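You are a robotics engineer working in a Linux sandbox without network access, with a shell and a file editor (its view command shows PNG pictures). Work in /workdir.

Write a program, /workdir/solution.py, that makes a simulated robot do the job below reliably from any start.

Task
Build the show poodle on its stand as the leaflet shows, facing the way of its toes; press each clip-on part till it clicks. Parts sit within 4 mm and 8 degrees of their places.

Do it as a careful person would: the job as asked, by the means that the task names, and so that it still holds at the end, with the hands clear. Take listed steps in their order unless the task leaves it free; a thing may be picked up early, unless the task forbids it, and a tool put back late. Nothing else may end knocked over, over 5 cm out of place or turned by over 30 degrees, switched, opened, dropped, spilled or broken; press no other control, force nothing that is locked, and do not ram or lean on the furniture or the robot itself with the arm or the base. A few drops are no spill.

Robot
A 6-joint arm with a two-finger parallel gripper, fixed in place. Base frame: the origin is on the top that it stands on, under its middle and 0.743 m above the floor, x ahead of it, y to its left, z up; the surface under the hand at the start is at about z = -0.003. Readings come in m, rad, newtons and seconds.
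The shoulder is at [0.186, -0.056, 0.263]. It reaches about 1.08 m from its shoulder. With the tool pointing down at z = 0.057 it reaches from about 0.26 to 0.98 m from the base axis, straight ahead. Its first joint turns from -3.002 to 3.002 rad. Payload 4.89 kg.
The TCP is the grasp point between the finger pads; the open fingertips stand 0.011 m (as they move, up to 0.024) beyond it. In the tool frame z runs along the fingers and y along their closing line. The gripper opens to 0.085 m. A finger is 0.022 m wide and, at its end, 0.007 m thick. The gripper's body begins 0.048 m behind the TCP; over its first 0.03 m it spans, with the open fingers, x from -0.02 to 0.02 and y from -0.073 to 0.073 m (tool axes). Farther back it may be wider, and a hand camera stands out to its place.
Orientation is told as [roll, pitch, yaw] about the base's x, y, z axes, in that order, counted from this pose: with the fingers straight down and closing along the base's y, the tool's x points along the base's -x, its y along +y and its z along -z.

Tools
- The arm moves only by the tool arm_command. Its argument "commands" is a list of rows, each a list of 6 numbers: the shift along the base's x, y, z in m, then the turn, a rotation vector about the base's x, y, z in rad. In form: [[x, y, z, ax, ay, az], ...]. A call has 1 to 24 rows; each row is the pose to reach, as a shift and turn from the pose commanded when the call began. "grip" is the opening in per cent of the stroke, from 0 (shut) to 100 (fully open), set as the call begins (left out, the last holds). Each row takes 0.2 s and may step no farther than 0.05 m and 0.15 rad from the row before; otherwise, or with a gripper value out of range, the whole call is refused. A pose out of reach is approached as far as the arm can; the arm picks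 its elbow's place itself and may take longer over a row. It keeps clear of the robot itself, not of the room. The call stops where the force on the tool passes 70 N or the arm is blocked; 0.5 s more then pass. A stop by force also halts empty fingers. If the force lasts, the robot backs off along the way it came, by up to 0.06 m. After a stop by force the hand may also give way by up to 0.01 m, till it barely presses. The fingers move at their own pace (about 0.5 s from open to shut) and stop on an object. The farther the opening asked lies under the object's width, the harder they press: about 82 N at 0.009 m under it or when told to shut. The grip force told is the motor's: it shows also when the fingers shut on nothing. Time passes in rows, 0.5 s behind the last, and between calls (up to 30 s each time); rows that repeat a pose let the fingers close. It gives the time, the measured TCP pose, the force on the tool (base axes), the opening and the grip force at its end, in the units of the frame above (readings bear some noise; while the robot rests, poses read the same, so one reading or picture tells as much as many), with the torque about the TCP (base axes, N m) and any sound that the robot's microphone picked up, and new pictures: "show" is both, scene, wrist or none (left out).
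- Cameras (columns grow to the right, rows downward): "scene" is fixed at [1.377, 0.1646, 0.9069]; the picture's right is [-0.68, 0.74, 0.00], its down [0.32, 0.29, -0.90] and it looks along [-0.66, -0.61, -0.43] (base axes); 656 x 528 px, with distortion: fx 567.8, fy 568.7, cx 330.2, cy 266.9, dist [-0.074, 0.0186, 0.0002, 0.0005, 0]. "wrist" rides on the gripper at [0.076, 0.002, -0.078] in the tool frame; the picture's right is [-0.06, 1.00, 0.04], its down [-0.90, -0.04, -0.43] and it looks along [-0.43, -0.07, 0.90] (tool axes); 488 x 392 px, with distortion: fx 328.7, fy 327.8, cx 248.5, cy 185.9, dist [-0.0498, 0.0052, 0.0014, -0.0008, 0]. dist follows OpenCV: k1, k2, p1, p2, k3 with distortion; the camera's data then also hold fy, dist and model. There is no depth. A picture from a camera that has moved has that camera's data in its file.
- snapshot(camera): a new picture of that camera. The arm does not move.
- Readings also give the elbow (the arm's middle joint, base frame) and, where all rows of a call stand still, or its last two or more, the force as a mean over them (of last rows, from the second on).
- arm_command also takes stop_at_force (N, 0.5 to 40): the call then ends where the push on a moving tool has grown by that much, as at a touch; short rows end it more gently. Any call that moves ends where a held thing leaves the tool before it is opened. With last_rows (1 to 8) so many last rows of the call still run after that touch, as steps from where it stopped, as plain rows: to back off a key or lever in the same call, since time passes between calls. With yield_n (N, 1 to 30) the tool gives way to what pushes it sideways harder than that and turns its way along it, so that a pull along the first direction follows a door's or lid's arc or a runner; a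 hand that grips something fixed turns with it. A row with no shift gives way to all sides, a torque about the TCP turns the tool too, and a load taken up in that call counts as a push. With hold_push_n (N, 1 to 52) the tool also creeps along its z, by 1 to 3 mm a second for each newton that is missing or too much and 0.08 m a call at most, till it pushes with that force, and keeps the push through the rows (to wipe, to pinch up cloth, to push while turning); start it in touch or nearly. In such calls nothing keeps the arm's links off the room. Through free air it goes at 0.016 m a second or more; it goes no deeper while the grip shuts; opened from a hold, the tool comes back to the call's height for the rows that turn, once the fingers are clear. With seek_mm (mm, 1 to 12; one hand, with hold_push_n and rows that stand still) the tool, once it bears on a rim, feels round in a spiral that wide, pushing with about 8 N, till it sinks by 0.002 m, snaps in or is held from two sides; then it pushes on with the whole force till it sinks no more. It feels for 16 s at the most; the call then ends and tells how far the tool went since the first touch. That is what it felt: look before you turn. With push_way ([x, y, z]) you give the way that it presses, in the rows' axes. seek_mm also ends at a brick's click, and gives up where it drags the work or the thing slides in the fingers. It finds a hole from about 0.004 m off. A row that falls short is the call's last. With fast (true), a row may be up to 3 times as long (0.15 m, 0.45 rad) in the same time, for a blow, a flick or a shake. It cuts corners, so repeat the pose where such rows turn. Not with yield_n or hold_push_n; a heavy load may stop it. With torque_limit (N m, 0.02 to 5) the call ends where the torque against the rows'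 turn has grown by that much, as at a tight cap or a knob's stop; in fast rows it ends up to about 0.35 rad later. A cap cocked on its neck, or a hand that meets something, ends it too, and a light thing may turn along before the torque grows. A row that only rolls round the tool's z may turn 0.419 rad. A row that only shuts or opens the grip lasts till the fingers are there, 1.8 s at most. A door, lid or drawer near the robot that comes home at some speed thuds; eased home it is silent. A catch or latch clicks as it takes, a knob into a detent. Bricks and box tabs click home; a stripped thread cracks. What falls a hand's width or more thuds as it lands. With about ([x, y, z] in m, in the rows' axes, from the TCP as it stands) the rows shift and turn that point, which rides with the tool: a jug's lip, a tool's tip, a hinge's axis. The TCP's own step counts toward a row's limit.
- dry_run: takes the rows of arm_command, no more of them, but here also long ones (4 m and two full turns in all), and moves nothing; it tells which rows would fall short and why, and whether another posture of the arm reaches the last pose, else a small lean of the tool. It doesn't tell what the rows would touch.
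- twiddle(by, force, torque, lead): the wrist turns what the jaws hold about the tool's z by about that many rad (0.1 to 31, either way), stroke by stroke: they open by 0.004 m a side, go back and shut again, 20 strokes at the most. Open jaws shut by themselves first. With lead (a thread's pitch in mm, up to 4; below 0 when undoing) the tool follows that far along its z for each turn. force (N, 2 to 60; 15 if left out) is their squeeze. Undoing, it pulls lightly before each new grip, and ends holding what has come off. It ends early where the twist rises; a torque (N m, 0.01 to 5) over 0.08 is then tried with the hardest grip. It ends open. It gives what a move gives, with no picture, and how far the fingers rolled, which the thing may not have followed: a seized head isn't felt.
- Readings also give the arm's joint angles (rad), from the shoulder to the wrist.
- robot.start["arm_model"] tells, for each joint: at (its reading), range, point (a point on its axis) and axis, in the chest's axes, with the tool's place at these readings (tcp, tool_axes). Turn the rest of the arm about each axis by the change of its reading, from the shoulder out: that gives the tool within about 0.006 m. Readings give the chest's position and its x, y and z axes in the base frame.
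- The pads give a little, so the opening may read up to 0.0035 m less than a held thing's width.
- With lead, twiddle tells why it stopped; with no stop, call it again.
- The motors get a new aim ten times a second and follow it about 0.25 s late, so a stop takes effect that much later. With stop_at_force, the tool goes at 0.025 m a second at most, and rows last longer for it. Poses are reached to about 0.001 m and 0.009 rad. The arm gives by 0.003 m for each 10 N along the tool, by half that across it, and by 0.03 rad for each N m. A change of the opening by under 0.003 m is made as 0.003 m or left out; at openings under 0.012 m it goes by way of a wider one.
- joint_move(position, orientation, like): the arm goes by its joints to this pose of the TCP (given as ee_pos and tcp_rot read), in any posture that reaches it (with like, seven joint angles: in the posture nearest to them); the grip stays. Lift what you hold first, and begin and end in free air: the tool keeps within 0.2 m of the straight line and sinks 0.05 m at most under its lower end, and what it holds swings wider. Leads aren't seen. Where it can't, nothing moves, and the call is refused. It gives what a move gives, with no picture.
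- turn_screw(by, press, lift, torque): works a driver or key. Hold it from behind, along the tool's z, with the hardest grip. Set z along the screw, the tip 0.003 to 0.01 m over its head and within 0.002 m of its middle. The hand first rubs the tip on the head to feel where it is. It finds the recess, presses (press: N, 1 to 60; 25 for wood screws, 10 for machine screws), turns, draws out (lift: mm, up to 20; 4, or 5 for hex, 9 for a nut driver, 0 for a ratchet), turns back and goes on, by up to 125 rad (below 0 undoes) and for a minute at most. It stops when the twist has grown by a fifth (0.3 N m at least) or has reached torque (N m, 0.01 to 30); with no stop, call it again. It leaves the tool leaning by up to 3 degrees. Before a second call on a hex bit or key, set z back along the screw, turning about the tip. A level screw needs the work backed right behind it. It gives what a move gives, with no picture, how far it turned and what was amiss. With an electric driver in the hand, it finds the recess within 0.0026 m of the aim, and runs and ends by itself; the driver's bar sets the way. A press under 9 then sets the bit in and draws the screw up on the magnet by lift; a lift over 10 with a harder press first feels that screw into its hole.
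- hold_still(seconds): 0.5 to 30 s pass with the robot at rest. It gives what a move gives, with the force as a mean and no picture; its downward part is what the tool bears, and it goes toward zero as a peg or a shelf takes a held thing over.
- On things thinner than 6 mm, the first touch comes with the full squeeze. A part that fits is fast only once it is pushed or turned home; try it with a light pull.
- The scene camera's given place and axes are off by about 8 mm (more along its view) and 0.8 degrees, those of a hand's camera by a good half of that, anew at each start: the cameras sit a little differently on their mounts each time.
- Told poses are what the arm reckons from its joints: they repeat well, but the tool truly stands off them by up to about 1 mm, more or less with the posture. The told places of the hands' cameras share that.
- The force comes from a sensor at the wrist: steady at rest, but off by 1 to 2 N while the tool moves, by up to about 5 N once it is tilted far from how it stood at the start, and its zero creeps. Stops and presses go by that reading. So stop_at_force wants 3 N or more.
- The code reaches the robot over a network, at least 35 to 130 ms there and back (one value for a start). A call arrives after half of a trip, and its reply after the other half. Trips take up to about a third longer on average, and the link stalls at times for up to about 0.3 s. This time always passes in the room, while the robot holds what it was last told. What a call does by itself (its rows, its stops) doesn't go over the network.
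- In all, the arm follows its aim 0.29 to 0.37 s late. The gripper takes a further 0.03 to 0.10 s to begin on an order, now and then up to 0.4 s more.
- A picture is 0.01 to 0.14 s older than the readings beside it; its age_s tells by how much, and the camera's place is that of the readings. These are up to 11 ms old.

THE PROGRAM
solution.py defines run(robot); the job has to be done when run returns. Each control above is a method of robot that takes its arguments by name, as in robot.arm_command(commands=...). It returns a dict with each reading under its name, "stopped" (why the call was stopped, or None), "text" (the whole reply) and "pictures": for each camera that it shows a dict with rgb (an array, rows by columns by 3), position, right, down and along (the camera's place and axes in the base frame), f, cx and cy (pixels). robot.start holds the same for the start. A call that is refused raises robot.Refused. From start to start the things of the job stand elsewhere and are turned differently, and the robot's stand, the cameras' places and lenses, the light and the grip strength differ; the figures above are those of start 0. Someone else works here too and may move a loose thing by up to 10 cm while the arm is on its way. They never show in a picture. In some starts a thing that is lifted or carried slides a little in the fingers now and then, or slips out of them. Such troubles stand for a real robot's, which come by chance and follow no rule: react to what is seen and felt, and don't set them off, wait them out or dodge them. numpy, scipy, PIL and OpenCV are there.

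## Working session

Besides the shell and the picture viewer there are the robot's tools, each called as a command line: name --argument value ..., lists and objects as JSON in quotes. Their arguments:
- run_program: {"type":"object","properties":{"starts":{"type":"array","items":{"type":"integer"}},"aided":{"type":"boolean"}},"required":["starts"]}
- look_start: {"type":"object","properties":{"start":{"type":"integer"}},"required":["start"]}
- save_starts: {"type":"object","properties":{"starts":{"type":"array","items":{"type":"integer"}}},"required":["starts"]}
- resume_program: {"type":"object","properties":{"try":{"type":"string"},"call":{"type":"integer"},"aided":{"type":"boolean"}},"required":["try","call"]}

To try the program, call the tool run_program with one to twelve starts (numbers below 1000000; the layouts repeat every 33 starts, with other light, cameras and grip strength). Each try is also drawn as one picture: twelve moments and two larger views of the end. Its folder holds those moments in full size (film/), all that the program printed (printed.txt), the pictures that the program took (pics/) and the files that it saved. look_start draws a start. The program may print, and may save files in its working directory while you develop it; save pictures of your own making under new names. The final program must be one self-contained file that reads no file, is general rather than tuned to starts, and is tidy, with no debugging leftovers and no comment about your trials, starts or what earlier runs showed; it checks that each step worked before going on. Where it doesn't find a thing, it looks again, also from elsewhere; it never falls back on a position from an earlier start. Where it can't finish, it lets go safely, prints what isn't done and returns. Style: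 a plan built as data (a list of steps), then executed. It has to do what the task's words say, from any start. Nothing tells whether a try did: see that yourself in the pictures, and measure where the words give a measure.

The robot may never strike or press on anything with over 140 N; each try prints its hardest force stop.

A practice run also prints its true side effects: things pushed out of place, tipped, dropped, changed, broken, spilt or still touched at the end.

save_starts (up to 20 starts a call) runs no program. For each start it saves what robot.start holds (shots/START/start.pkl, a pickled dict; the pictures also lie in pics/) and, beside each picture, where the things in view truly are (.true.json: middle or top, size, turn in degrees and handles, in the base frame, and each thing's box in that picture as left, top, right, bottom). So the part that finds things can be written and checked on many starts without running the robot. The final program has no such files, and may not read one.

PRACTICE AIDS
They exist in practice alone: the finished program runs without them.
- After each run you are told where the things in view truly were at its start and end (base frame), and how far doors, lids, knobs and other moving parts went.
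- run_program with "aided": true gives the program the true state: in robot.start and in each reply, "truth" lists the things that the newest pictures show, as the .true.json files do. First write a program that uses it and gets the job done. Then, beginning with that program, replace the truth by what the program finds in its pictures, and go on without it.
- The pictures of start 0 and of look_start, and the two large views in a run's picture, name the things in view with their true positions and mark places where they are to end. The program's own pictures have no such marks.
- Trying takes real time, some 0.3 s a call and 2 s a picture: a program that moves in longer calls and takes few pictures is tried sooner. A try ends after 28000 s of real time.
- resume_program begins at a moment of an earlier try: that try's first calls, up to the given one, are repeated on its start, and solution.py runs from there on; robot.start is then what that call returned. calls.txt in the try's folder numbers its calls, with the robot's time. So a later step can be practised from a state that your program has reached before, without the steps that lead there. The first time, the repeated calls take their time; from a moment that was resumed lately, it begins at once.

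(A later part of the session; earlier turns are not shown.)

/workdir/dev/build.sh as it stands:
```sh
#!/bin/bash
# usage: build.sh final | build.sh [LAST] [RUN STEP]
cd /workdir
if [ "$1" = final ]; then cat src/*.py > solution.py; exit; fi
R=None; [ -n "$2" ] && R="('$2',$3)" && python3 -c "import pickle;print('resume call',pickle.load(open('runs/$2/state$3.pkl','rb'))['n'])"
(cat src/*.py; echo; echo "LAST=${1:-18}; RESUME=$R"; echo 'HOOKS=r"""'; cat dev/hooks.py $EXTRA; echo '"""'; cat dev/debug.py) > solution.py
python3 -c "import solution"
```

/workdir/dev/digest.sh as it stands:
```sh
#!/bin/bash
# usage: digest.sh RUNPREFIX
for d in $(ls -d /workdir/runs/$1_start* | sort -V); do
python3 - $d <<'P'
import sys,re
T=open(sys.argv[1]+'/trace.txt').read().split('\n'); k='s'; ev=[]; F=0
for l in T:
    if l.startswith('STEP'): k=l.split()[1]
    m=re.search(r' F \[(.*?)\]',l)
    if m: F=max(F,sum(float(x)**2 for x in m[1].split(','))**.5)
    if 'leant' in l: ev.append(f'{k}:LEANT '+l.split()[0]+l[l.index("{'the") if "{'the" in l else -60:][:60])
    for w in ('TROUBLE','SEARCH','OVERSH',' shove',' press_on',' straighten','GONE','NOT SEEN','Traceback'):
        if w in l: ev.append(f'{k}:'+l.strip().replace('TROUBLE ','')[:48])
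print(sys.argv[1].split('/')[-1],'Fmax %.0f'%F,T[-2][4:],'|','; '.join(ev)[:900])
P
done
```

```bash
cd /workdir && cat src/00_head.py src/46_arm.py && cat dev/debug.py
```

```text
"""Builds the show poodle on its stand, as its leaflet shows.

The hand camera surveys the bench and is calibrated on what it sees. Parts are found by fitting
the outlines of their shapes to the pictures. A part that lies is first stood up on a free spot;
then it is taken from above, measured in the hand, set on its pin and pressed home.
"""
import itertools
from collections import namedtuple
from contextlib import suppress
from functools import cached_property

import cv2
import numpy as np
from scipy import ndimage
from scipy.spatial import ConvexHull, cKDTree
from scipy.spatial.transform import Rotation

MM = 0.001
EX, EY, EZ = np.eye(3)
TOOL_DOWN = np.diag([-1.0, 1.0, -1.0])


class Trouble(Exception):
    """Something did not work out; it may be tried again."""


class Lost(Exception):
    """Something that the job needs is nowhere to be seen."""


def best_first(entries):
    """Tuples that begin with a score, sorted."""
    return sorted(entries, key=lambda entry: -entry[0])


# ---------------------------------------------------------------------------------- geometry

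def unit(v):
    v = np.asarray(v, float)
    return v / np.maximum(length(v), 1e-12)[..., None]


def length(v):
    return np.sqrt(np.einsum("...i,...i", v, v))


def turn(rotvec):
    return Rotation.from_rotvec(rotvec).as_matrix()


def rotvec_of(matrix):
    return Rotation.from_matrix(matrix).as_rotvec()


def heading(angle):
    return np.array([np.cos(angle), np.sin(angle), 0.0])


def bearing(v):
    return float(np.arctan2(v[1], v[0]))


def angle_between(a, b):
    return float(np.arccos(np.clip(unit(a) @ unit(b), -1, 1)))


def swing(a, b):
    """The shortest rotation that takes direction a to direction b."""
    axis = np.cross(a, b)
    if length(axis) < 1e-9:
        axis = np.cross(a, EX if abs(unit(a)[0]) < 0.9 else EY)
    return turn(unit(axis) * angle_between(a, b))


class Pose:
    """A rigid transform."""

    def __init__(self, p=(0, 0, 0), R=None):
        self.p = np.array(p, float)
        self.R = np.eye(3) if R is None else np.array(R, float)

    def __matmul__(self, other):
        return Pose(self.p + self.R @ other.p, self.R @ other.R)

    def __call__(self, points):
        return np.asarray(points) @ self.R.T + self.p

    def inverse(self):
        return Pose(-self.R.T @ self.p, self.R.T)

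    def shifted(self, shift):
        return Pose(self.p + shift, self.R)

    def matches(self, other):
        return length(self.p - other.p) < 1e-5 and np.abs(self.R - other.R).max() < 1e-5

    def towards(self, other, share):
        return Pose(self.p + share * (other.p - self.p), turn(share * rotvec_of(other.R @ self.R.T)) @ self.R)


class Dropped(Trouble):
    """The held part has left the fingers."""

    def __init__(self, thing):
        super().__init__(f"the {thing.kind.name} slipped out of the fingers")
        self.thing = thing


class Arm:
    """Moves the robot clear of what the room holds. `load` is the held thing, in the tool frame."""

    GIVE = np.array([0.15, 0.15, 0.38]) * MM  # for each newton
    BERTH = 0.02  # kept from everything on the way
    SIDESTEPS = [np.zeros(3)] + [0.025 * heading(angle) for angle in np.arange(8) * np.pi / 4]

    def __init__(self, robot, room):
        self.robot, self.room = robot, room
        self.reading = robot.start
        self.linkage, self.camera = Linkage(robot.start), Camera()
        self.load, self.clicks, self.stride = None, 0, 0.048
        self.mount = self.pose.inverse() @ self.picture().told

    @property
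    def pose(self):
        return Pose(self.reading["ee_pos"], Rotation.from_euler("xyz", self.reading["tcp_rot"]).as_matrix() @ TOOL_DOWN)

    @property
    def gap(self):
        return min(self.reading["finger_gap"], STROKE)

    @property
    def force(self):
        return np.array(self.reading["contact_force"])

    @property
    def joints(self):
        solved = self.linkage.joints(self.pose, 0)
        return np.delete(self.reading["joint angles"], 2) if solved is None else solved

    @property
    def held(self):
        thing = self.load.at(self.pose @ self.load.pose)
        if thing.kind.soft:
            thing.squash(self.pose.R[:, 1], self.gap + 0.5 * MM)
        return thing

    def picture(self):
        view = View(self.robot.snapshot(camera="wrist")["pictures"]["wrist"], self.camera)
        view.add_screen(fingers(self.pose, self.gap))
        if self.room.leaflet:
            view.add_screen(self.room.leaflet)
        return view

    def command(self, rows, **options):
        try:
            self.reading = self.robot.arm_command(commands=rows, **options)
        except self.robot.Refused as refusal:
            raise Trouble(f"a move was refused ({refusal})") from refusal
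        self.clicks += any(sound in str(self.reading.get("heard")) for sound in ("snap", "click"))
        if self.load and self.reading["grasp_force"] < 3:
            thing, self.load = self.load.at(self.held.pose), None
            raise Dropped(thing)
        return not self.reading["stopped"]

    def rest(self, rows=2, **options):
        return self.command([[0.0] * 6] * rows, **options)

    def grip(self, gap):
        self.rest(3, grip=float(np.clip(100 * gap / STROKE, 0, 100)))

    def follow(self, poses, step=0.048, **options):
        """Goes straight from pose to pose; tells whether it got there without a stop."""
        start = self.pose
        path = rows_through(start, poses, step) + poses[-1:]
        for first in range(0, len(path), 21):
            part = path[first:first + 21]
            if not self.command(as_commands(start, part), **options) or length(part[-1].p - self.pose.p) > 0.02:
                return False
            start = part[-1]
        return True

    def feel_to(self, goal, step, force):
        """Goes gently to the goal, on past mere brushes; False if something stands in the way."""
        idle = self.force
        for _ in range(3):
            if self.follow([goal], step, stop_at_force=force) or length(goal.p - self.pose.p) < 1.5 * MM:
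                return True
            if length(self.force - idle) > force:
                break
        return False

    def settle(self, goal, tolerance):
        """Takes out what is left between the tool and its goal; False if it bears on something."""
        idle = self.force
        for _ in range(3):
            if length(goal.p - self.pose.p) < tolerance and length(rotvec_of(goal.R @ self.pose.R.T)) < 0.005:
                break
            self.follow([goal], 0.01)
            if length(self.force - idle) > 3.5:
                return False
        return True

    def shift(self, shift):
        self.follow([self.pose.shifted(shift)], 0.01)

    def push(self, idle, force, lowest):
        """Pushes straight down, bit by bit, up to this force over the `idle` reading or till it clicks."""
        clicks = self.clicks
        for _ in range(25):
            felt = self.force - idle
            if self.clicks > clicks or felt[2] > force or self.pose.p[2] < lowest:
                break
            self.shift(self.GIVE * np.r_[felt[:2], -np.clip(force - felt[2], 3, 7)])

    def ease(self, idle):
        """Gives way till hardly any force is left on the tool."""
        for _ in range(4):
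            if length(self.force - idle) < 2.5:
                break
            self.shift(self.GIVE * (self.force - idle))

    def allows(self, poses):
        """Whether the robot can go through these poses without meeting itself."""
        chosen = [poses[k] for k in np.unique(np.linspace(0, len(poses) - 1, 24).round().astype(int))]
        try:
            return "would fall short" not in self.robot.dry_run(commands=as_commands(self.pose, chosen))
        except self.robot.Refused:
            return False

    def clearance(self, tool, gap, obstacles):
        """The least spare room round hand and arm at this pose; the pads may come near the floor."""
        joints = self.linkage.joints(tool, 0)
        if joints is None:
            return -1.0
        pads, rest = obstacles.above(tool, gap, obstacles.floor)
        links = self.linkage.chain(joints)[1]
        return min(8 * pads, rest, obstacles.to_hand(tool, gap), obstacles.to_links(links), 4 * to_forearm(tool, links))

    def raised(self, pose, height):
        """Joint angles for the pose lifted to this height, drawn to mid-reach as far as need be."""
        lifted = pose.shifted(EZ * max(height - pose.p[2], 0))
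        outward = (lifted.p - self.linkage.TOOL * pose.R[:, 2] - self.linkage.base) * [1, 1, 0]
        for share in np.linspace(0, 1, 11):
            joints = self.linkage.joints(lifted.shifted(share * (0.5 * unit(outward) - outward)), 0.025)
            if joints is not None:
                return joints
        return None

    def ascent(self, pose, heights, free):
        """A free way up from the pose through as many of the heights as can be; it steps aside where it must."""
        path = [pose]
        for height in heights:
            options = ((self.raised(path[-1].shifted(aside), height), berth)
                       for berth in (self.BERTH, 0.01, 0.003) for aside in self.SIDESTEPS)
            options = ((self.linkage.chain(joints)[0], berth) for joints, berth in options if joints is not None)
            higher = next((option for option, berth in options if free([path[-1], option], berth)), None)
            if higher is None:
                break
            path.append(higher)
        return path[1:]

    def routes(self, goal, gap):
        """Ways to the goal that keep clear of the things on the bench, the lowest first."""
        start, obstacles = self.pose, self.room.obstacles()

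        def spare(pose):
            room = self.clearance(pose, gap, obstacles)
            return min(room, obstacles.to_load(self.load.at(pose @ self.load.pose))) if self.load else room

        ends = [(pose, max(spare(pose), -0.01)) for pose in (start, goal)]

        def free(poses, berth=self.BERTH):
            return all(spare(pose) > min([berth] + [room - 0.002 + 0.12 * length(pose.p - end.p) for end, room in ends])
                       for pose in rows_through(poses[0], poses[1:], 0.025))

        low, high = sorted((start.p[2], goal.p[2]))
        heights = high + 0.035 * np.arange(np.ceil((low - high) / 0.035), max((0.52 - high) / 0.035, 1))
        up, down = (self.ascent(pose, heights, free) for pose in (start, goal))
        levels = [level for level in range(min(len(up), len(down))) if heights[level] >= high]
        for level, detour in [(level, False) for level in levels] + [(level, True) for level in levels[-3:]]:
            stops = [self.linkage.joints(pose, 0) for pose in (up[level], down[level])]
            if detour:
                stops[1:1] = [np.r_[stop[0], 0.1, 1.45, 1.55, np.pi / 2, stop[5]] for stop in stops]
            across = [up[level]] + [pose for pair in itertools.pairwise(stops) for pose in self.linkage.sweep(*pair)]
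            path = up[:level] + across + down[:level][::-1] + [goal]
            path = [pose for before, pose in zip([start] + path, path) if not pose.matches(before)] or [goal]
            if free(across):
                yield path

    def travel(self, goal, gap=None):
        """Goes to the goal through free air, to end with the fingers `gap` apart; False if there is no way."""
        gap = self.gap if gap is None else gap
        routes = self.routes(goal, min(gap, self.gap)) if self.effort(goal) < np.inf else ()
        path = next(filter(self.allows, itertools.islice(routes, 0, 12, 3)), None)
        if path is None:
            return False
        if gap < self.gap - MM:
            self.grip(gap)
        if not self.follow(path, self.stride):
            self.stride = 0.015
            raise Trouble(f"the arm was stopped on its way ({self.reading['stopped']})")
        if gap > self.gap + MM and not self.load:
            self.grip(gap)
        return True

    def rise(self, height):
        """Goes up to this height, as straight as the reach allows."""
        joints = self.raised(self.pose, height)
        return self.follow([self.pose.shifted(0.02 * EZ)] if joints is None else self.linkage.sweep(self.joints, joints))

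    def effort(self, goal):
        """The largest turn of a joint on the way to the goal; infinite if it is out of reach."""
        joints = self.linkage.joints(goal)
        return np.inf if joints is None else np.abs(joints - self.joints).max()

    def eye_pose(self, target, distance, azimuth, slant):
        """The tool pose that aims the camera at the target, towards `azimuth` and `slant` off plumb."""
        along = np.sin(slant) * heading(azimuth) - np.cos(slant) * EZ
        right = heading(azimuth + np.pi / 2)
        return Pose(target - distance * along, np.c_[right, np.cross(along, right), along]) @ self.mount.inverse()

    def look(self, target, distance, count, slants=(0.35, 0.6, 0.85), known=(), subject=None):
        """Pictures of the target from directions well apart from each other and from `known` views."""
        obstacles, blockers = self.room.obstacles(), self.room.obstacles(subject).tree
        options = []
        for azimuth, slant, extra in itertools.product(np.arange(16) * np.pi / 8, slants, (0, 0.05, 0.12, 0.2)):
            past_load = 0.42 * distance * heading(azimuth + np.pi / 2) if self.load else 0
            tool = self.eye_pose(target + past_load, distance + extra, azimuth, slant)
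            if self.clearance(tool, STROKE, obstacles) > 0.018:
                way = unit(tool(self.mount.p) - target)
                sight = blockers.query(target + np.arange(0.035, distance + extra, 0.01)[:, None] * way)[0].min()
                options.append((tool, way, -4 * extra - 50 * max(0.018 - sight, 0)))
        views = []
        while options and len(views) < count:
            ways = [view.pose.p - target for view in (*known, *views)]
            options.sort(key=lambda option: option[2] - 0.08 * self.effort(option[0])
                         + min([1.2] + [angle_between(option[1], way) for way in ways]))
            if self.travel(options.pop()[0], None if self.load else STROKE):
                views.append(self.picture())
                if self.load:
                    views[-1].add_screen(self.held)
        return views or [self.picture()]




# ======== development wrapper (not part of the final program) ========
import pickle, time, sys, traceback, os
np.set_printoptions(precision=1, suppress=True, linewidth=200)
cv2.setNumThreads(1)
class Spy:
    def __init__(s, robot, start=None, n=0):
        s.r, s.start, s.Refused, s.n, s.truth, s.pics, s.t = robot, start or robot.start, robot.Refused, n, robot.start.get('truth') or [], [], 0
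        s.f = open('trace.txt', 'w')
    def log(s, *a): print(*a, file=s.f, flush=True)
    def __getattr__(s, name):
        def call(**k):
            if s.n > 2100: raise KeyboardInterrupt('too many calls')
            r = getattr(s.r, name)(**k); s.n += 1
            if r.get('truth'): s.truth = r['truth']
            if name == 'snapshot':
                a = getattr(B[0], 'arm', None) if B else None
                s.pics.append(dict(n=s.n, cam=k['camera'], pic=r['pictures'][k['camera']], truth=r.get('truth'), reading={x: y for x, y in (a.reading if a else s.start).items() if x != 'pictures'}, who=[f.name for f in traceback.extract_stack()[-7:-1]]))
                s.log(f'  #{s.n} pic', s.pics[-1]['who'][-2])
            elif name == 'dry_run':
                if 'would fall short' in r: s.log(f'  #{s.n} dry', r['text'][:130])
            else:
                s.t = r['t']
                extra = {x: y for x, y in r.items() if x not in ('text', 't', 'ee_pos', 'tcp_rot', 'contact_force', 'torque', 'finger_gap', 'grasp_force', 'joint angles', 'elbow', 'chest position', 'chest axes', 'truth', 'pictures') and not x.startswith(('joints allow', 'stopped in', 'mean force')) and y is not None}
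                if 'changed by as much' in str(extra.get('stopped')): extra['stopped'] = extra['stopped'][11:17] + 'force'
                s.log(f'  #{s.n} t{r["t"]:.0f}', len(k.get('commands', [])), np.array(k['commands'][-1][:3]) * 1e3 if 'commands' in k else name, {x: round(y, 1) if isinstance(y, float) else y for x, y in k.items() if x != 'commands'} or '', '->', np.array(r['ee_pos']) * 1e3, 'F', r['contact_force'], 'gap %.1f/%.0f' % (r['finger_gap'] * 1e3, r['grasp_force']), extra or '')
            return r
        return call
B = []; FITS = []
def dump(t): return (t.kind.name, t.pose.p, t.pose.R, t.scale)
def terr(t):
    c = [u for u in B[0].arm.robot.truth if t.kind.name.replace('pompom', 'pompon').replace('tail', 'poodle tail') in u['name']]
    if not c: return ''
    u = min(c, key=lambda u: length(t.centre - u['centre']))
    return f'err {(t.centre - u["centre"]) * 1e3} truetilt {u["tilt"]}'
def tilt(t): return np.degrees(angle_between(t.axis, EZ))
def note(tag, t):
    a = B[0].arm; FITS.append((a.robot.n, tag, dump(t), [dump(o) for o in a.room.things if o is not t], a.camera.correction.p, a.camera.correction.R))
def wrap(cls, name, before=None, after=None):
    if not hasattr(cls, name): return
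    f = getattr(cls, name)
    def g(self, *a, **k):
        c = before(self, *a, **k) if before else None
        r = f(self, *a, **k)
        if after: after(self, c, r, *a, **k)
        return r
    setattr(cls, name, g)
def L(*a): B[0].arm.robot.log(*a)
exec(HOOKS)
def save_state(b, k):
    r = b.room
    pickle.dump(dict(n=b.arm.robot.n, start={x: y for x, y in b.arm.robot.start.items()}, bench=r.bench, scale=r.scale, pegs=r.pegs, mats=[(m.pose.p, m.pose.R, m.half) for m in r.mats], leaf=(r.leaflet.kind.points, r.leaflet.pose.p, r.leaflet.pose.R),
                     built=[dump(t) for t in r.built], loose=[dump(t) for t in r.loose], cam=(b.arm.camera.correction.p, b.arm.camera.correction.R, b.arm.camera.white), mount=(b.arm.mount.p, b.arm.mount.R), reading={x: y for x, y in b.arm.reading.items() if x != 'pictures'}), open(f'state{k}.pkl', 'wb'))
KINDS = {k.name: k for k in list(globals().values()) if isinstance(k, Kind)}
def undump(d): return Thing(KINDS[d[0]], Pose(d[1], turn(rotvec_of(d[2]))), d[3])
def load_state(b, s):
    r = b.room; r.bench, r.scale, r.pegs = s['bench'], s['scale'], s['pegs'] if RESUME[0] > '013' else s['pegs'][:80:8] - [.002, 0, .006]
    for p, R, h in s['mats']:
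        m = Mat.__new__(Mat); m.pose, m.half = Pose(p, R), h; r.mats.append(m)
    r.leaflet = Thing(Kind('leaflet', [Piece(s['leaf'][0] / MM, 'steel')]), Pose(*s['leaf'][1:]))
    r.built, r.loose = [undump(d) for d in s['built']], [undump(d) for d in s['loose']]
    b.arm.camera.correction, b.arm.camera.white = Pose(*s['cam'][:2]), s['cam'][2]
real_run = run
def run(robot):
    s = pickle.load(open(f'/workdir/runs/{RESUME[0]}/state{RESUME[1]}.pkl', 'rb')) if RESUME else None
    spy = Spy(robot, {**s['start'], **{x: y for x, y in s['reading'].items()}} if s else None, s['n'] if s else 0)
    wrap(Builder, '__init__', lambda self, r: B.append(self))
    first = RESUME[1] if RESUME else 0
    all_steps = list(PLAN)
    _sv = Lookout.survey
    Lookout.survey = (lambda self, w: load_state(B[0], s)) if s else (lambda self, w: _sv(self, [x.kind for x in all_steps]))
    def pre(self, step):
        k = all_steps.index(step); save_state(self, k); L(f'STEP {k} {step.kind.name} call {spy.n} t {spy.t:.0f} cpu {time.process_time():.0f}')
    wrap(Builder, 'carry_out', pre)
    _co = Builder.carry_out
    Builder.carry_out = lambda self, step: _co(self, step) if first <= PLAN.index(step) < LAST else None
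    if s: Builder.make_room = lambda self, steps: None
    if LAST < 18: Builder.inspect = lambda self: ['cut short']
    wrap(Builder, 'inspect', lambda self: (save_state(self, 18), L(f'STEP 18 inspect call {spy.n}')), lambda self, c, r: [L('   f', t.kind.name, self.room.built[0].local(t.pose.p) * 1e3, 'tilt %.1f' % tilt(t), terr(t)) for t in self.room.built])
    def bark(*a): raise KeyboardInterrupt('cpu watchdog')
    try:
        import signal; signal.signal(signal.SIGVTALRM, bark); signal.setitimer(signal.ITIMER_VIRTUAL, 1100)
    except Exception as e: L('no watchdog', e)
    try:
        real_run(spy)
    except BaseException:
        L(traceback.format_exc()); print(traceback.format_exc()[-500:])
    finally:
        try: save_state(B[0], 'end')
        except Exception: L(traceback.format_exc())
        L(f'END call {spy.n} t {spy.t:.0f} cpu {time.process_time():.0f}')
        pickle.dump((spy.pics, FITS), open('log.pkl', 'wb'))
```

```bash
cd /workdir && dev/build.sh && tail -3 solution.py && grep -n "^LAST=" solution.py && rm -rf /tmp/src_035 && cp -r src /tmp/src_035 && df -h /workdir | tail -1 && du -sh runs
```

```text
        except Exception: L(traceback.format_exc())
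        L(f'END call {spy.n} t {spy.t:.0f} cpu {time.process_time():.0f}')
        pickle.dump((spy.pics, FITS), open('log.pkl', 'wb'))
2108:LAST=18; RESUME=None
/dev/vda        252G   13G   69G  16% /
11G	runs
```

run_program --starts '[990,991,995,998,999,1004,1015,1018,1019,1020,1021]'

```text
start 990: the program ran to its end; ended at 1917 s after 1187 calls; force stops 0; side effects: none; picture: runs/035_start990/film.png
truly, at the start (base frame, m): poodle stand middle [0.265, -0.501, 0.035], turned -64.0 degrees; ankle cuff middle [0.19, -0.93, 0.01], turned -118.0 degrees; ankle cuff middle [0.286, -0.845, 0.018], turned -71.0 degrees; ankle cuff middle [0.185, -0.82, 0.018], turned -35.0 degrees; ankle cuff middle [0.254, -0.68, 0.018], turned -95.0 degrees; poodle body middle [0.332, -0.787, 0.055], turned 163.0 degrees; poodle neck middle [0.395, -0.321, 0.024], turned -88.0 degrees; mane ring middle [0.439, -0.197, 0.015], turned -165.0 degrees; model collar middle [0.288, -0.176, 0.01], turned -2.0 degrees; foreleg middle [0.193, -0.649, 0.016], turned -111.0 degrees; foreleg middle [0.096, -0.754, 0.007], turned -18.0 degrees; hind leg middle [0.162, -0.803, 0.018], turned -65.0 degrees; hind leg middle [0.05, -0.857, 0.01], turned -46.0 degrees; poodle head middle [0.342, -0.24, 0.029], turned -20.0 degrees; poodle ear middle [0.171, -0.181, 0.008], turned -29.0 degrees; poodle ear middle [0.319, -0.319, 0.016], turned 104.0 degrees
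truly, at the end (base frame, m): poodle stand middle [0.265, -0.496, 0.035], turned -65.0 degrees; ankle cuff middle [0.272, -0.549, 0.04], turned 1.0 degrees; ankle cuff middle [0.302, -0.535, 0.04], turned -103.0 degrees; ankle cuff middle [0.228, -0.456, 0.04], turned 37.0 degrees; ankle cuff middle [0.259, -0.443, 0.04], turned -131.0 degrees; poodle body middle [0.266, -0.497, 0.165], turned -65.0 degrees; poodle neck middle [0.288, -0.545, 0.184], turned -102.0 degrees; mane ring middle [0.288, -0.544, 0.175], turned 44.0 degrees; model collar middle [0.287, -0.545, 0.19], turned -15.0 degrees; foreleg middle [0.302, -0.535, 0.088], turned 3.0 degrees; foreleg middle [0.272, -0.549, 0.088], turned -71.0 degrees; hind leg middle [0.259, -0.442, 0.088], turned -64.0 degrees; poodle head middle [0.294, -0.558, 0.228], turned -65.0 degrees; poodle ear middle [0.258, -0.558, 0.225], turned -8.0 degrees; poodle ear middle [0.319, -0.53, 0.225], turned -166.0 degrees; topknot middle [0.288, -0.544, 0.255], turned 123.0 degrees
The poodle is built, and every clip-on part has clicked.

start 991: the program ran to its end; ended at 1892 s after 1229 calls; force stops 0; side effects: none; picture: runs/035_start991/film.png
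truly, at the start (base frame, m): poodle stand middle [0.376, -0.517, 0.032], turned -166.0 degrees; ankle cuff middle [0.273, -0.874, 0.015], turned -123.0 degrees; ankle cuff middle [0.28, -0.821, 0.015], turned -141.0 degrees; ankle cuff middle [0.346, -0.794, 0.015], turned 155.0 degrees; ankle cuff middle [0.363, -0.741, 0.015], turned 115.0 degrees; poodle body middle [0.43, -0.82, 0.056], turned -123.0 degrees; poodle neck middle [0.493, -0.2, 0.022], turned -173.0 degrees; mane ring middle [0.546, -0.202, 0.013], turned 128.0 degrees; model collar middle [0.508, -0.306, 0.007], turned -95.0 degrees; foreleg middle [0.234, -0.68, 0.004], turned 152.0 degrees; foreleg middle [0.31, -0.661, 0.008], turned 150.0 degrees; hind leg middle [0.244, -0.757, 0.015], turned -30.0 degrees; hind leg middle [0.179, -0.749, 0.007], turned -60.0 degrees; poodle head middle [0.417, -0.32, 0.026], turned -141.0 degrees; poodle ear middle [0.25, -0.239, 0.005], turned 28.0 degrees; poodle ear middle [0.313, -0.277, 0.02], turned -165.0 degrees
truly, at the end (base frame, m): poodle stand middle [0.375, -0.517, 0.032], turned -166.0 degrees; ankle cuff middle [0.321, -0.514, 0.038], turned -50.0 degrees; ankle cuff middle [0.422, -0.488, 0.038], turned -134.0 degrees; ankle cuff middle [0.329, -0.546, 0.038], turned 107.0 degrees; ankle cuff middle [0.43, -0.52, 0.038], turned 134.0 degrees; poodle body middle [0.374, -0.517, 0.164], turned -166.0 degrees; poodle neck middle [0.322, -0.53, 0.183], turned -137.0 degrees; mane ring middle [0.321, -0.53, 0.174], turned 135.0 degrees; model collar middle [0.322, -0.531, 0.19], turned -108.0 degrees; foreleg middle [0.329, -0.546, 0.086], turned 77.0 degrees; foreleg middle [0.321, -0.513, 0.086], turned 34.0 degrees; hind leg middle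 [0.43, -0.521, 0.086], turned 5.0 degrees; hind leg middle [0.422, -0.488, 0.086], turned 90.0 degrees; poodle head middle [0.307, -0.535, 0.228], turned -162.0 degrees; poodle ear middle [0.311, -0.498, 0.224], turned 88.0 degrees; poodle ear middle [0.332, -0.563, 0.224], turned 149.0 degrees
The poodle is built, and every clip-on part has clicked.

start 995: the program ran to its end; ended at 1947 s after 1223 calls; force stops 1, the hardest at 70 N; side effects: none; picture: runs/035_start995/film.png
truly, at the start (base frame, m): poodle stand middle [0.413, -0.343, 0.034], turned 8.0 degrees; ankle cuff middle [0.49, -0.756, 0.015], turned -112.0 degrees; ankle cuff middle [0.648, -0.746, 0.015], turned 122.0 degrees; ankle cuff middle [0.503, -0.617, 0.015], turned -162.0 degrees; ankle cuff middle [0.466, -0.586, 0.015], turned 78.0 degrees; poodle body middle [0.637, -0.634, 0.057], turned 32.0 degrees; poodle neck middle [0.426, -0.017, 0.022], turned -47.0 degrees; mane ring middle [0.569, -0.13, 0.004], turned 15.0 degrees; model collar middle [0.545, -0.011, -0.002], turned 27.0 degrees; foreleg middle [0.436, -0.449, 0.003], turned 66.0 degrees; foreleg middle [0.356, -0.746, 0.003], turned -32.0 degrees; hind leg middle [0.354, -0.676, 0.012], turned -180.0 degrees; hind leg middle [0.354, -0.855, 0.007], turned 83.0 degrees; poodle head middle [0.381, -0.164, 0.027], turned -130.0 degrees; poodle ear middle [0.288, -0.235, 0.02], turned 124.0 degrees; poodle ear middle [0.314, -0.153, 0.02], turned -115.0 degrees
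truly, at the end (base frame, m): poodle stand middle [0.413, -0.343, 0.034], turned 8.0 degrees; ankle cuff middle [0.467, -0.317, 0.04], turned -137.0 degrees; ankle cuff middle [0.471, -0.354, 0.04], turned -108.0 degrees; ankle cuff middle [0.358, -0.369, 0.04], turned -179.0 degrees; ankle cuff middle [0.354, -0.332, 0.04], turned 69.0 degrees; poodle body middle [0.414, -0.343, 0.178], turned 7.0 degrees; poodle neck middle [0.472, -0.335, 0.199], turned -47.0 degrees; mane ring middle [0.471, -0.335, 0.189], turned -6.0 degrees; model collar middle [0.472, -0.335, 0.206], turned 23.0 degrees; foreleg middle [0.466, -0.317, 0.093], turned 130.0 degrees; foreleg middle [0.471, -0.354, 0.093], turned 63.0 degrees; hind leg middle [0.359, -0.369, 0.093], turned -166.0 degrees; hind leg middle [0.354, -0.332, 0.093], turned 98.0 degrees; poodle head middle [0.488, -0.333, 0.248], turned 8.0 degrees; poodle ear middle [0.477, -0.372, 0.244], turned -167.0 degrees; poodle ear middle [0.466, -0.299, 0.244], turned 135.0 degrees
Not done: tail: it could not be brought to its place; still to be fitted: tail, pompom

start 998: the program ran to its end; ended at 1678 s after 1072 calls; force stops 0; side effects: none; picture: runs/035_start998/film.png
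truly, at the start (base frame, m): poodle stand middle [0.362, -0.494, 0.028], turned 155.0 degrees; ankle cuff middle [0.275, -0.876, 0.011], turned -147.0 degrees; ankle cuff middle [0.303, -0.825, 0.011], turned 8.0 degrees; ankle cuff middle [0.327, -0.755, 0.011], turned -127.0 degrees; ankle cuff middle [0.369, -0.724, 0.011], turned 41.0 degrees; poodle body middle [0.432, -0.873, 0.049], turned 20.0 degrees; poodle neck middle [0.572, -0.376, 0.01], turned 163.0 degrees; mane ring middle [0.543, -0.22, 0.009], turned -69.0 degrees; model collar middle [0.502, -0.369, 0.003], turned -93.0 degrees; foreleg middle [0.243, -0.749, 0.008], turned -155.0 degrees; foreleg middle [0.211, -0.844, 0.008], turned -108.0 degrees; hind leg middle [0.219, -0.643, 0.004], turned -156.0 degrees; hind leg middle [0.154, -0.806, 0.008], turned 161.0 degrees; poodle head middle [0.445, -0.313, 0.022], turned 71.0 degrees; poodle ear middle [0.267, -0.281, 0.002], turned 150.0 degrees; poodle ear middle [0.323, -0.324, 0.009], turned -25.0 degrees
truly, at the end (base frame, m): poodle stand middle [0.361, -0.489, 0.028], turned 154.0 degrees; ankle cuff middle [0.322, -0.452, 0.034], turned -141.0 degrees; ankle cuff middle [0.308, -0.482, 0.034], turned -1.0 degrees; ankle cuff middle [0.415, -0.496, 0.034], turned -110.0 degrees; ankle cuff middle [0.4, -0.526, 0.034], turned 11.0 degrees; poodle body middle [0.36, -0.488, 0.158], turned 154.0 degrees; mane ring middle [0.312, -0.464, 0.168], turned -138.0 degrees; model collar middle [0.313, -0.465, 0.183], turned -106.0 degrees; foreleg middle [0.308, -0.482, 0.082], turned -53.0 degrees; foreleg middle [0.323, -0.452, 0.082], turned -1.0 degrees; hind leg middle [0.4, -0.526, 0.082], turned -96.0 degrees; hind leg middle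 [0.415, -0.496, 0.082], turned 52.0 degrees; poodle head middle [0.3, -0.458, 0.221], turned 153.0 degrees; poodle ear middle [0.298, -0.495, 0.218], turned 60.0 degrees; poodle ear middle [0.328, -0.435, 0.218], turned -30.0 degrees; topknot middle [0.313, -0.465, 0.247], turned 92.0 degrees
The poodle is built, and every clip-on part has clicked.

start 999: the program ran to its end; ended at 1683 s after 1064 calls; force stops 0; side effects: none; picture: runs/035_start999/film.png
truly, at the start (base frame, m): poodle stand middle [0.557, -0.297, 0.037], turned 106.0 degrees; ankle cuff middle [0.648, -0.622, 0.019], turned 166.0 degrees; ankle cuff middle [0.504, 0.004, 0.019], turned -169.0 degrees; ankle cuff middle [0.703, -0.447, 0.019], turned 8.0 degrees; ankle cuff middle [0.595, -0.458, 0.019], turned 120.0 degrees; poodle body middle [0.758, -0.628, 0.059], turned 130.0 degrees; poodle neck middle [0.54, -0.117, 0.026], turned -77.0 degrees; mane ring middle [0.404, 0.063, 0.016], turned 131.0 degrees; model collar middle [0.694, -0.063, 0.002], turned -108.0 degrees; foreleg middle [0.493, -0.664, 0.006], turned -32.0 degrees; foreleg middle [0.534, -0.494, 0.016], turned -35.0 degrees; hind leg middle [0.58, -0.641, 0.018], turned 1.0 degrees; hind leg middle [0.517, -0.552, 0.015], turned -176.0 degrees; poodle head middle [0.596, -0.019, 0.03], turned -24.0 degrees; poodle ear middle [0.642, -0.089, 0.024], turned 49.0 degrees; poodle ear middle [0.48, -0.063, 0.016], turned -55.0 degrees
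truly, at the end (base frame, m): poodle stand middle [0.555, -0.296, 0.037], turned 106.0 degrees; ankle cuff middle [0.557, -0.237, 0.043], turned 154.0 degrees; ankle cuff middle [0.553, -0.353, 0.043], turned 115.0 degrees; ankle cuff middle [0.522, -0.247, 0.043], turned -4.0 degrees; ankle cuff middle [0.588, -0.344, 0.043], turned 54.0 degrees; poodle body middle [0.554, -0.294, 0.178], turned 106.0 degrees; poodle neck middle [0.539, -0.239, 0.199], turned -82.0 degrees; mane ring middle [0.538, -0.239, 0.188], turned 69.0 degrees; model collar middle [0.539, -0.238, 0.205], turned -121.0 degrees; foreleg middle [0.522, -0.247, 0.095], turned 63.0 degrees; foreleg middle [0.557, -0.237, 0.095], turned 58.0 degrees; hind leg middle [0.553, -0.354, 0.095], turned -20.0 degrees; hind leg middle [0.588, -0.344, 0.095], turned 78.0 degrees; poodle head middle [0.533, -0.223, 0.246], turned 107.0 degrees; poodle ear middle [0.504, -0.25, 0.242], turned 33.0 degrees; poodle ear middle [0.573, -0.228, 0.242], turned -140.0 degrees
The poodle is built, and every clip-on part has clicked.

start 1004: the program ran to its end; ended at 1271 s after 618 calls; force stops 0; side effects: none; picture: runs/035_start1004/film.png
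truly, at the start (base frame, m): poodle stand middle [0.462, -0.512, 0.035], turned -2.0 degrees; ankle cuff middle [0.545, -0.834, 0.016], turned -33.0 degrees; ankle cuff middle [0.472, -0.848, 0.016], turned -179.0 degrees; ankle cuff middle [0.406, -0.849, 0.016], turned -180.0 degrees; ankle cuff middle [0.326, -0.845, 0.016], turned -42.0 degrees; poodle body middle [0.481, -0.7, 0.064], turned 11.0 degrees; poodle neck middle [0.411, -0.256, 0.023], turned 4.0 degrees; mane ring middle [0.619, -0.248, 0.013], turned -59.0 degrees; model collar middle [0.618, -0.315, 0.007], turned -167.0 degrees; foreleg middle [0.292, -0.808, 0.032], turned 130.0 degrees; foreleg middle [0.282, -0.91, 0.003], turned -16.0 degrees; hind leg middle [0.251, -0.904, 0.007], turned 39.0 degrees; hind leg middle [0.262, -0.841, 0.007], turned 134.0 degrees; poodle head middle [0.5, -0.306, 0.028], turned 125.0 degrees; poodle ear middle [0.328, -0.211, 0.005], turned 54.0 degrees; poodle ear middle [0.424, -0.297, 0.021], turned -157.0 degrees
truly, at the end (base frame, m): poodle stand middle [0.462, -0.513, 0.035], turned -2.0 degrees; ankle cuff middle [0.519, -0.534, 0.041], turned 86.0 degrees; ankle cuff middle [0.52, -0.496, 0.041], turned 119.0 degrees; ankle cuff middle [0.402, -0.529, 0.041], turned -101.0 degrees; ankle cuff middle [0.404, -0.491, 0.041], turned 23.0 degrees; poodle body middle [0.481, -0.7, 0.064], turned 11.0 degrees; poodle neck middle [0.411, -0.256, 0.023], turned 4.0 degrees; mane ring middle [0.619, -0.248, 0.013], turned -59.0 degrees; model collar middle [0.618, -0.315, 0.007], turned -167.0 degrees; foreleg middle [0.292, -0.806, 0.032], turned 129.0 degrees; foreleg middle [0.282, -0.91, 0.003], turned -16.0 degrees; hind leg middle [0.251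, -0.904, 0.007], turned 39.0 degrees; hind leg middle [0.404, -0.491, 0.095], turned -12.0 degrees; poodle head middle [0.5, -0.306, 0.028], turned 125.0 degrees; poodle ear middle [0.328, -0.211, 0.005], turned 54.0 degrees; poodle ear middle [0.424, -0.297, 0.021], turned -157.0 degrees
Not done: hind leg: there is no way to take it; still to be fitted: hind leg, foreleg, foreleg, body, neck, mane ring, collar, head, ear, ear, topknot, tail, pompom

start 1015: the program ran to its end; ended at 1769 s after 1134 calls; force stops 0; side effects: none; picture: runs/035_start1015/film.png
truly, at the start (base frame, m): poodle stand middle [0.506, -0.432, 0.038], turned 101.0 degrees; ankle cuff middle [0.71, -0.717, 0.019], turned 122.0 degrees; ankle cuff middle [0.528, -0.779, 0.019], turned -178.0 degrees; ankle cuff middle [0.531, -0.045, 0.019], turned 51.0 degrees; ankle cuff middle [0.67, -0.6, 0.019], turned -164.0 degrees; poodle body middle [0.641, -0.822, 0.061], turned -83.0 degrees; poodle neck middle [0.616, -0.059, 0.018], turned 176.0 degrees; mane ring middle [0.368, -0.068, 0.016], turned -164.0 degrees; model collar middle [0.423, -0.182, 0.01], turned -94.0 degrees; foreleg middle [0.463, -0.728, 0.017], turned 65.0 degrees; foreleg middle [0.482, -0.592, 0.016], turned -58.0 degrees; hind leg middle [0.411, -0.72, 0.01], turned 157.0 degrees; hind leg middle [0.427, -0.851, 0.01], turned -177.0 degrees; poodle head middle [0.549, -0.185, 0.031], turned -48.0 degrees; poodle ear middle [0.273, -0.212, 0.008], turned -70.0 degrees; poodle ear middle [0.514, -0.237, 0.024], turned 66.0 degrees
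truly, at the end (base frame, m): poodle stand middle [0.506, -0.431, 0.038], turned 101.0 degrees; ankle cuff middle [0.513, -0.371, 0.044], turned -37.0 degrees; ankle cuff middle [0.476, -0.379, 0.044], turned -158.0 degrees; ankle cuff middle [0.5, -0.492, 0.044], turned -19.0 degrees; ankle cuff middle [0.536, -0.484, 0.044], turned -174.0 degrees; poodle body middle [0.506, -0.43, 0.185], turned 102.0 degrees; poodle neck middle [0.495, -0.373, 0.207], turned 101.0 degrees; mane ring middle [0.494, -0.372, 0.196], turned 133.0 degrees; model collar middle [0.494, -0.373, 0.213], turned -56.0 degrees; foreleg middle [0.513, -0.371, 0.098], turned 52.0 degrees; foreleg middle [0.476, -0.379, 0.098], turned 2.0 degrees; hind leg middle [0.536, -0.484, 0.098], turned -125.0 degrees; hind leg middle [0.499, -0.492, 0.098], turned 46.0 degrees; poodle head middle [0.49, -0.355, 0.256], turned 102.0 degrees; poodle ear middle [0.531, -0.364, 0.253], turned 26.0 degrees; poodle ear middle [0.457, -0.38, 0.252], turned 65.0 degrees
The poodle is built, and every clip-on part has clicked.

start 1018: the program ran to its end; ended at 1870 s after 1190 calls; force stops 0; side effects: none; picture: runs/035_start1018/film.png
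truly, at the start (base frame, m): poodle stand middle [0.474, -0.352, 0.04], turned 105.0 degrees; ankle cuff middle [0.695, -0.656, 0.021], turned -30.0 degrees; ankle cuff middle [0.49, -0.513, 0.021], turned 91.0 degrees; poodle body middle [0.657, -0.511, 0.062], turned 25.0 degrees; poodle neck middle [0.627, -0.166, 0.029], turned 174.0 degrees; mane ring middle [0.569, 0.029, 0.018], turned 142.0 degrees; model collar middle [0.492, 0.019, 0.013], turned 66.0 degrees; foreleg middle [0.522, -0.721, 0.018], turned -40.0 degrees; hind leg middle [0.402, -0.719, 0.013], turned 46.0 degrees; hind leg middle [0.461, -0.562, 0.021], turned 125.0 degrees; poodle head middle [0.466, -0.132, 0.033], turned 74.0 degrees; poodle ear middle [0.241, -0.057, 0.011], turned 42.0 degrees; poodle ear middle [0.446, -0.031, 0.019], turned -110.0 degrees; topknot middle [0.58, -0.149, 0.021], turned -91.0 degrees; poodle tail middle [0.624, -0.007, 0.005], turned -165.0 degrees; tail pompon middle [0.393, -0.164, 0.02], turned -143.0 degrees
truly, at the end (base frame, m): poodle stand middle [0.473, -0.352, 0.04], turned 105.0 degrees; ankle cuff middle [0.477, -0.293, 0.046], turned 64.0 degrees; ankle cuff middle [0.441, -0.302, 0.046], turned 17.0 degrees; ankle cuff middle [0.505, -0.402, 0.046], turned -122.0 degrees; ankle cuff middle [0.47, -0.411, 0.046], turned 90.0 degrees; poodle body middle [0.473, -0.35, 0.183], turned 105.0 degrees; poodle neck middle [0.459, -0.295, 0.204], turned 139.0 degrees; mane ring middle [0.46, -0.294, 0.193], turned 116.0 degrees; model collar middle [0.46, -0.294, 0.21], turned 55.0 degrees; foreleg middle [0.441, -0.302, 0.098], turned 171.0 degrees; foreleg middle [0.477, -0.293, 0.098], turned 4.0 degrees; hind leg middle [0.47, -0.411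, 0.098], turned 123.0 degrees; hind leg middle [0.505, -0.402, 0.098], turned -53.0 degrees; poodle head middle [0.455, -0.279, 0.252], turned 105.0 degrees; poodle ear middle [0.495, -0.285, 0.248], turned -154.0 degrees; poodle ear middle [0.423, -0.304, 0.248], turned 136.0 degrees
The poodle is built, and every clip-on part has clicked.

start 1019: the program ran to its end; ended at 1132 s after 703 calls; force stops 0; side effects: none; picture: runs/035_start1019/film.png
truly, at the start (base frame, m): poodle stand middle [0.414, 0.52, 0.033], turned 109.0 degrees; ankle cuff middle [0.796, 0.685, 0.006], turned -99.0 degrees; ankle cuff middle [0.707, 0.617, 0.014], turned -74.0 degrees; ankle cuff middle [0.709, 0.704, 0.014], turned -18.0 degrees; ankle cuff middle [0.076, 0.408, 0.014], turned 98.0 degrees; poodle body middle [0.571, 0.715, 0.054], turned 82.0 degrees; poodle neck middle [0.009, 0.461, 0.021], turned 1.0 degrees; mane ring middle [0.026, 0.53, 0.011], turned -33.0 degrees; model collar middle [0.117, 0.604, 0.006], turned 92.0 degrees; foreleg middle [0.636, 0.484, 0.012], turned 111.0 degrees; foreleg middle [0.769, 0.429, 0.002], turned 59.0 degrees; hind leg middle [0.555, 0.463, 0.014], turned 153.0 degrees; hind leg middle [0.726, 0.383, 0.006], turned -22.0 degrees; poodle head middle [0.118, 0.478, 0.026], turned -58.0 degrees; poodle ear middle [0.216, 0.446, 0.012], turned -111.0 degrees; poodle ear middle [0.118, 0.401, 0.019], turned -2.0 degrees
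truly, at the end (base frame, m): poodle stand middle [0.414, 0.521, 0.033], turned 109.0 degrees; ankle cuff middle [0.38, 0.567, 0.038], turned -25.0 degrees; ankle cuff middle [0.449, 0.474, 0.038], turned -99.0 degrees; ankle cuff middle [0.414, 0.579, 0.038], turned 133.0 degrees; ankle cuff middle [0.415, 0.463, 0.038], turned 129.0 degrees; poodle body middle [0.571, 0.715, 0.054], turned 82.0 degrees; poodle neck middle [0.009, 0.461, 0.021], turned 1.0 degrees; mane ring middle [0.026, 0.53, 0.011], turned -33.0 degrees; model collar middle [0.117, 0.604, 0.006], turned 92.0 degrees; foreleg middle [0.632, 0.483, 0.012], turned -160.0 degrees; foreleg middle [0.769, 0.429, 0.002], turned 59.0 degrees; hind leg middle [0.415, 0.463, 0.09], turned 114.0 degrees; hind leg middle [0.57, 0.553, 0.014], turned 32.0 degrees; poodle head middle [0.118, 0.478, 0.026], turned -58.0 degrees; poodle ear middle [0.216, 0.446, 0.012], turned -111.0 degrees; poodle ear middle [0.118, 0.401, 0.019], turned -2.0 degrees
Not done: hind leg: it could not be brought to its place; still to be fitted: hind leg, foreleg, foreleg, body, neck, mane ring, collar, head, ear, ear, topknot, tail, pompom

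start 1020: the program ran to its end; ended at 1684 s after 1095 calls; force stops 0; side effects: none; picture: runs/035_start1020/film.png
truly, at the start (base frame, m): poodle stand middle [0.633, -0.057, 0.032], turned -123.0 degrees; ankle cuff middle [0.959, -0.393, 0.008], turned 130.0 degrees; ankle cuff middle [0.895, -0.368, 0.015], turned -113.0 degrees; ankle cuff middle [0.869, -0.467, 0.008], turned 77.0 degrees; ankle cuff middle [0.738, -0.304, 0.015], turned -43.0 degrees; poodle body middle [0.879, -0.253, 0.056], turned -51.0 degrees; poodle neck middle [0.434, 0.169, 0.022], turned 66.0 degrees; mane ring middle [0.501, 0.206, 0.012], turned -134.0 degrees; model collar middle [0.6, 0.187, 0.0], turned 21.0 degrees; foreleg middle [0.771, -0.373, 0.012], turned -34.0 degrees; foreleg middle [0.638, -0.433, 0.004], turned -62.0 degrees; hind leg middle [0.823, -0.44, 0.037], turned 56.0 degrees; hind leg middle [0.689, -0.451, 0.008], turned 44.0 degrees; poodle head middle [0.479, 0.052, 0.026], turned 18.0 degrees; poodle ear middle [0.336, -0.023, 0.006], turned 158.0 degrees; poodle ear middle [0.408, 0.112, 0.013], turned -3.0 degrees
truly, at the end (base frame, m): poodle stand middle [0.633, -0.057, 0.032], turned -123.0 degrees; ankle cuff middle [0.59, -0.091, 0.038], turned 121.0 degrees; ankle cuff middle [0.646, -0.004, 0.038], turned -5.0 degrees; ankle cuff middle [0.619, -0.109, 0.038], turned 75.0 degrees; ankle cuff middle [0.675, -0.023, 0.038], turned -51.0 degrees; poodle body middle [0.632, -0.058, 0.163], turned -123.0 degrees; mane ring middle [0.603, -0.103, 0.173], turned -121.0 degrees; model collar middle [0.604, -0.102, 0.188], turned 65.0 degrees; foreleg middle [0.591, -0.091, 0.086], turned 149.0 degrees; hind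 leg middle [0.675, -0.023, 0.086], turned 16.0 degrees; hind leg middle [0.647, -0.004, 0.086], turned -55.0 degrees; poodle head middle [0.595, -0.115, 0.226], turned -124.0 degrees; poodle ear middle [0.575, -0.084, 0.223], turned -18.0 degrees; poodle ear middle [0.631, -0.121, 0.223], turned -29.0 degrees; topknot middle [0.603, -0.102, 0.253], turned -80.0 degrees; poodle tail middle [0.667, -0.003, 0.184], turned -44.0 degrees
The poodle is built, and every clip-on part has clicked.

start 1021: the program ran to its end; ended at 2016 s after 1287 calls; force stops 0; side effects: none; picture: runs/035_start1021/film.png
truly, at the start (base frame, m): poodle stand middle [0.535, -0.272, 0.032], turned -99.0 degrees; ankle cuff middle [0.718, -0.667, 0.008], turned 120.0 degrees; ankle cuff middle [0.64, -0.684, 0.008], turned 148.0 degrees; ankle cuff middle [0.642, -0.578, 0.015], turned 64.0 degrees; ankle cuff middle [0.649, -0.46, 0.015], turned -64.0 degrees; poodle body middle [0.74, -0.466, 0.053], turned -140.0 degrees; poodle neck middle [0.381, -0.056, 0.022], turned 179.0 degrees; mane ring middle [0.586, 0.063, 0.012], turned 179.0 degrees; model collar middle [0.514, 0.01, 0.007], turned 19.0 degrees; foreleg middle [0.528, -0.679, 0.004], turned 6.0 degrees; foreleg middle [0.568, -0.579, 0.011], turned -11.0 degrees; hind leg middle [0.509, -0.549, 0.012], turned -155.0 degrees; hind leg middle [0.478, -0.637, 0.007], turned -79.0 degrees; poodle head middle [0.55, -0.069, 0.026], turned -155.0 degrees; poodle ear middle [0.339, -0.002, 0.006], turned 9.0 degrees; poodle ear middle [0.448, 0.027, 0.02], turned -35.0 degrees
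truly, at the end (base frame, m): poodle stand middle [0.535, -0.272, 0.032], turned -99.0 degrees; ankle cuff middle [0.51, -0.321, 0.038], turned -12.0 degrees; ankle cuff middle [0.544, -0.326, 0.038], turned -176.0 degrees; ankle cuff middle [0.527, -0.219, 0.038], turned 23.0 degrees; ankle cuff middle [0.56, -0.224, 0.038], turned -159.0 degrees; poodle body middle [0.535, -0.273, 0.163], turned -99.0 degrees; mane ring middle [0.526, -0.324, 0.173], turned -170.0 degrees; model collar middle [0.526, -0.326, 0.189], turned -48.0 degrees; foreleg middle [0.544, -0.326, 0.086], turned 41.0 degrees; hind leg middle [0.526, -0.219, 0.086], turned -38.0 degrees; hind leg middle [0.56, -0.224, 0.086], turned 143.0 degrees; poodle head middle [0.524, -0.341, 0.226], turned -100.0 degrees; poodle ear middle [0.494, -0.32, 0.223], turned -82.0 degrees; poodle ear middle [0.56, -0.331, 0.224], turned 165.0 degrees; topknot middle [0.527, -0.326, 0.253], turned 162.0 degrees; poodle tail middle [0.545, -0.209, 0.185], turned -29.0 degrees
The poodle is built, and every clip-on part has clicked.
```

```bash
cd /workdir && dev/digest.sh 035
```

```text
035_start990 Fmax 34 call 1187 t 1917 cpu 212 | 13:the arm was stopped on its way (None)
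035_start991 Fmax 41 call 1229 t 1892 cpu 251 | 6:it slid in the fingers
035_start995 Fmax 38 call 1223 t 1947 cpu 254 | 7:it slid in the fingers; 16:tail: it could not be brought to its place
035_start998 Fmax 39 call 1072 t 1678 cpu 241 | 
035_start999 Fmax 34 call 1064 t 1683 cpu 223 | 5:SEARCH hind leg [ 593.4 -278.2   -3.4] 15
035_start1004 Fmax 35 call 618 t 1271 cpu 395 | 4:it slid in the fingers; 4:press_on; 5:the fingers did not get hold of it; 5:the fingers did not get hold of it; 5:shove; 5:there is no way to take it; 5:SEARCH hind leg [ 250.  -904.4    9. ] 1; 5:shove; 5:there is no way to take it; 5:SEARCH hind leg [ 250.  -904.6    9.4] 1; 5:the fingers did not get hold of it; 5:shove; 5:there is no way to take it; 5:SEARCH hind leg [ 250.2 -904.4    9.2] 1; 5:shove; 5:there is no way to take it; 5:SEARCH hind leg [ 250.1 -904.5    9.1] 1; 5:shove; 5:there is no way to take it; 5:the fingers did not get hold of it; 5:the fingers did not get hold of it; 5:shove; 5:there is no way to take it; 5:SEARCH hind leg [ 250.1 -904.4    8.8] 1; 5:shove; 5:there is no way to take it; 5:the fingers did not get hold of it; 5:LEANT #600{'the upper arm leant on something, up to 4 N': ''}; 5:the fingers did not get hold of it; 5:shove; 5:there is no way to take it;
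035_start1015 Fmax 34 call 1134 t 1769 cpu 246 | 
035_start1018 Fmax 29 call 1190 t 1870 cpu 252 | 8:SEARCH body [ 528.4 -344.1   -0.9] 15; 16:SEARCH tail [ 528.4 -344.1   -0.9] 15
035_start1019 Fmax 15 call 703 t 1132 cpu 203 | 5:hind leg: it could not be brought to its place
035_start1020 Fmax 44 call 1095 t 1684 cpu 221 | 5:it slid in the fingers; 11:it slid in the fingers; 11:it slid in the fingers
035_start1021 Fmax 34 call 1287 t 2016 cpu 303 | 5:it slid in the fingers; 5:it slid in the fingers; 5:it slid in the fingers; 5:it slid in the fingers; 7:SEARCH foreleg [ 571.9 -269.9   -6.4] 15; 12:SEARCH head [ 571.9 -269.9   -6.4] 15; 16:it slid in the fingers; 16:it slid in the fingers
```

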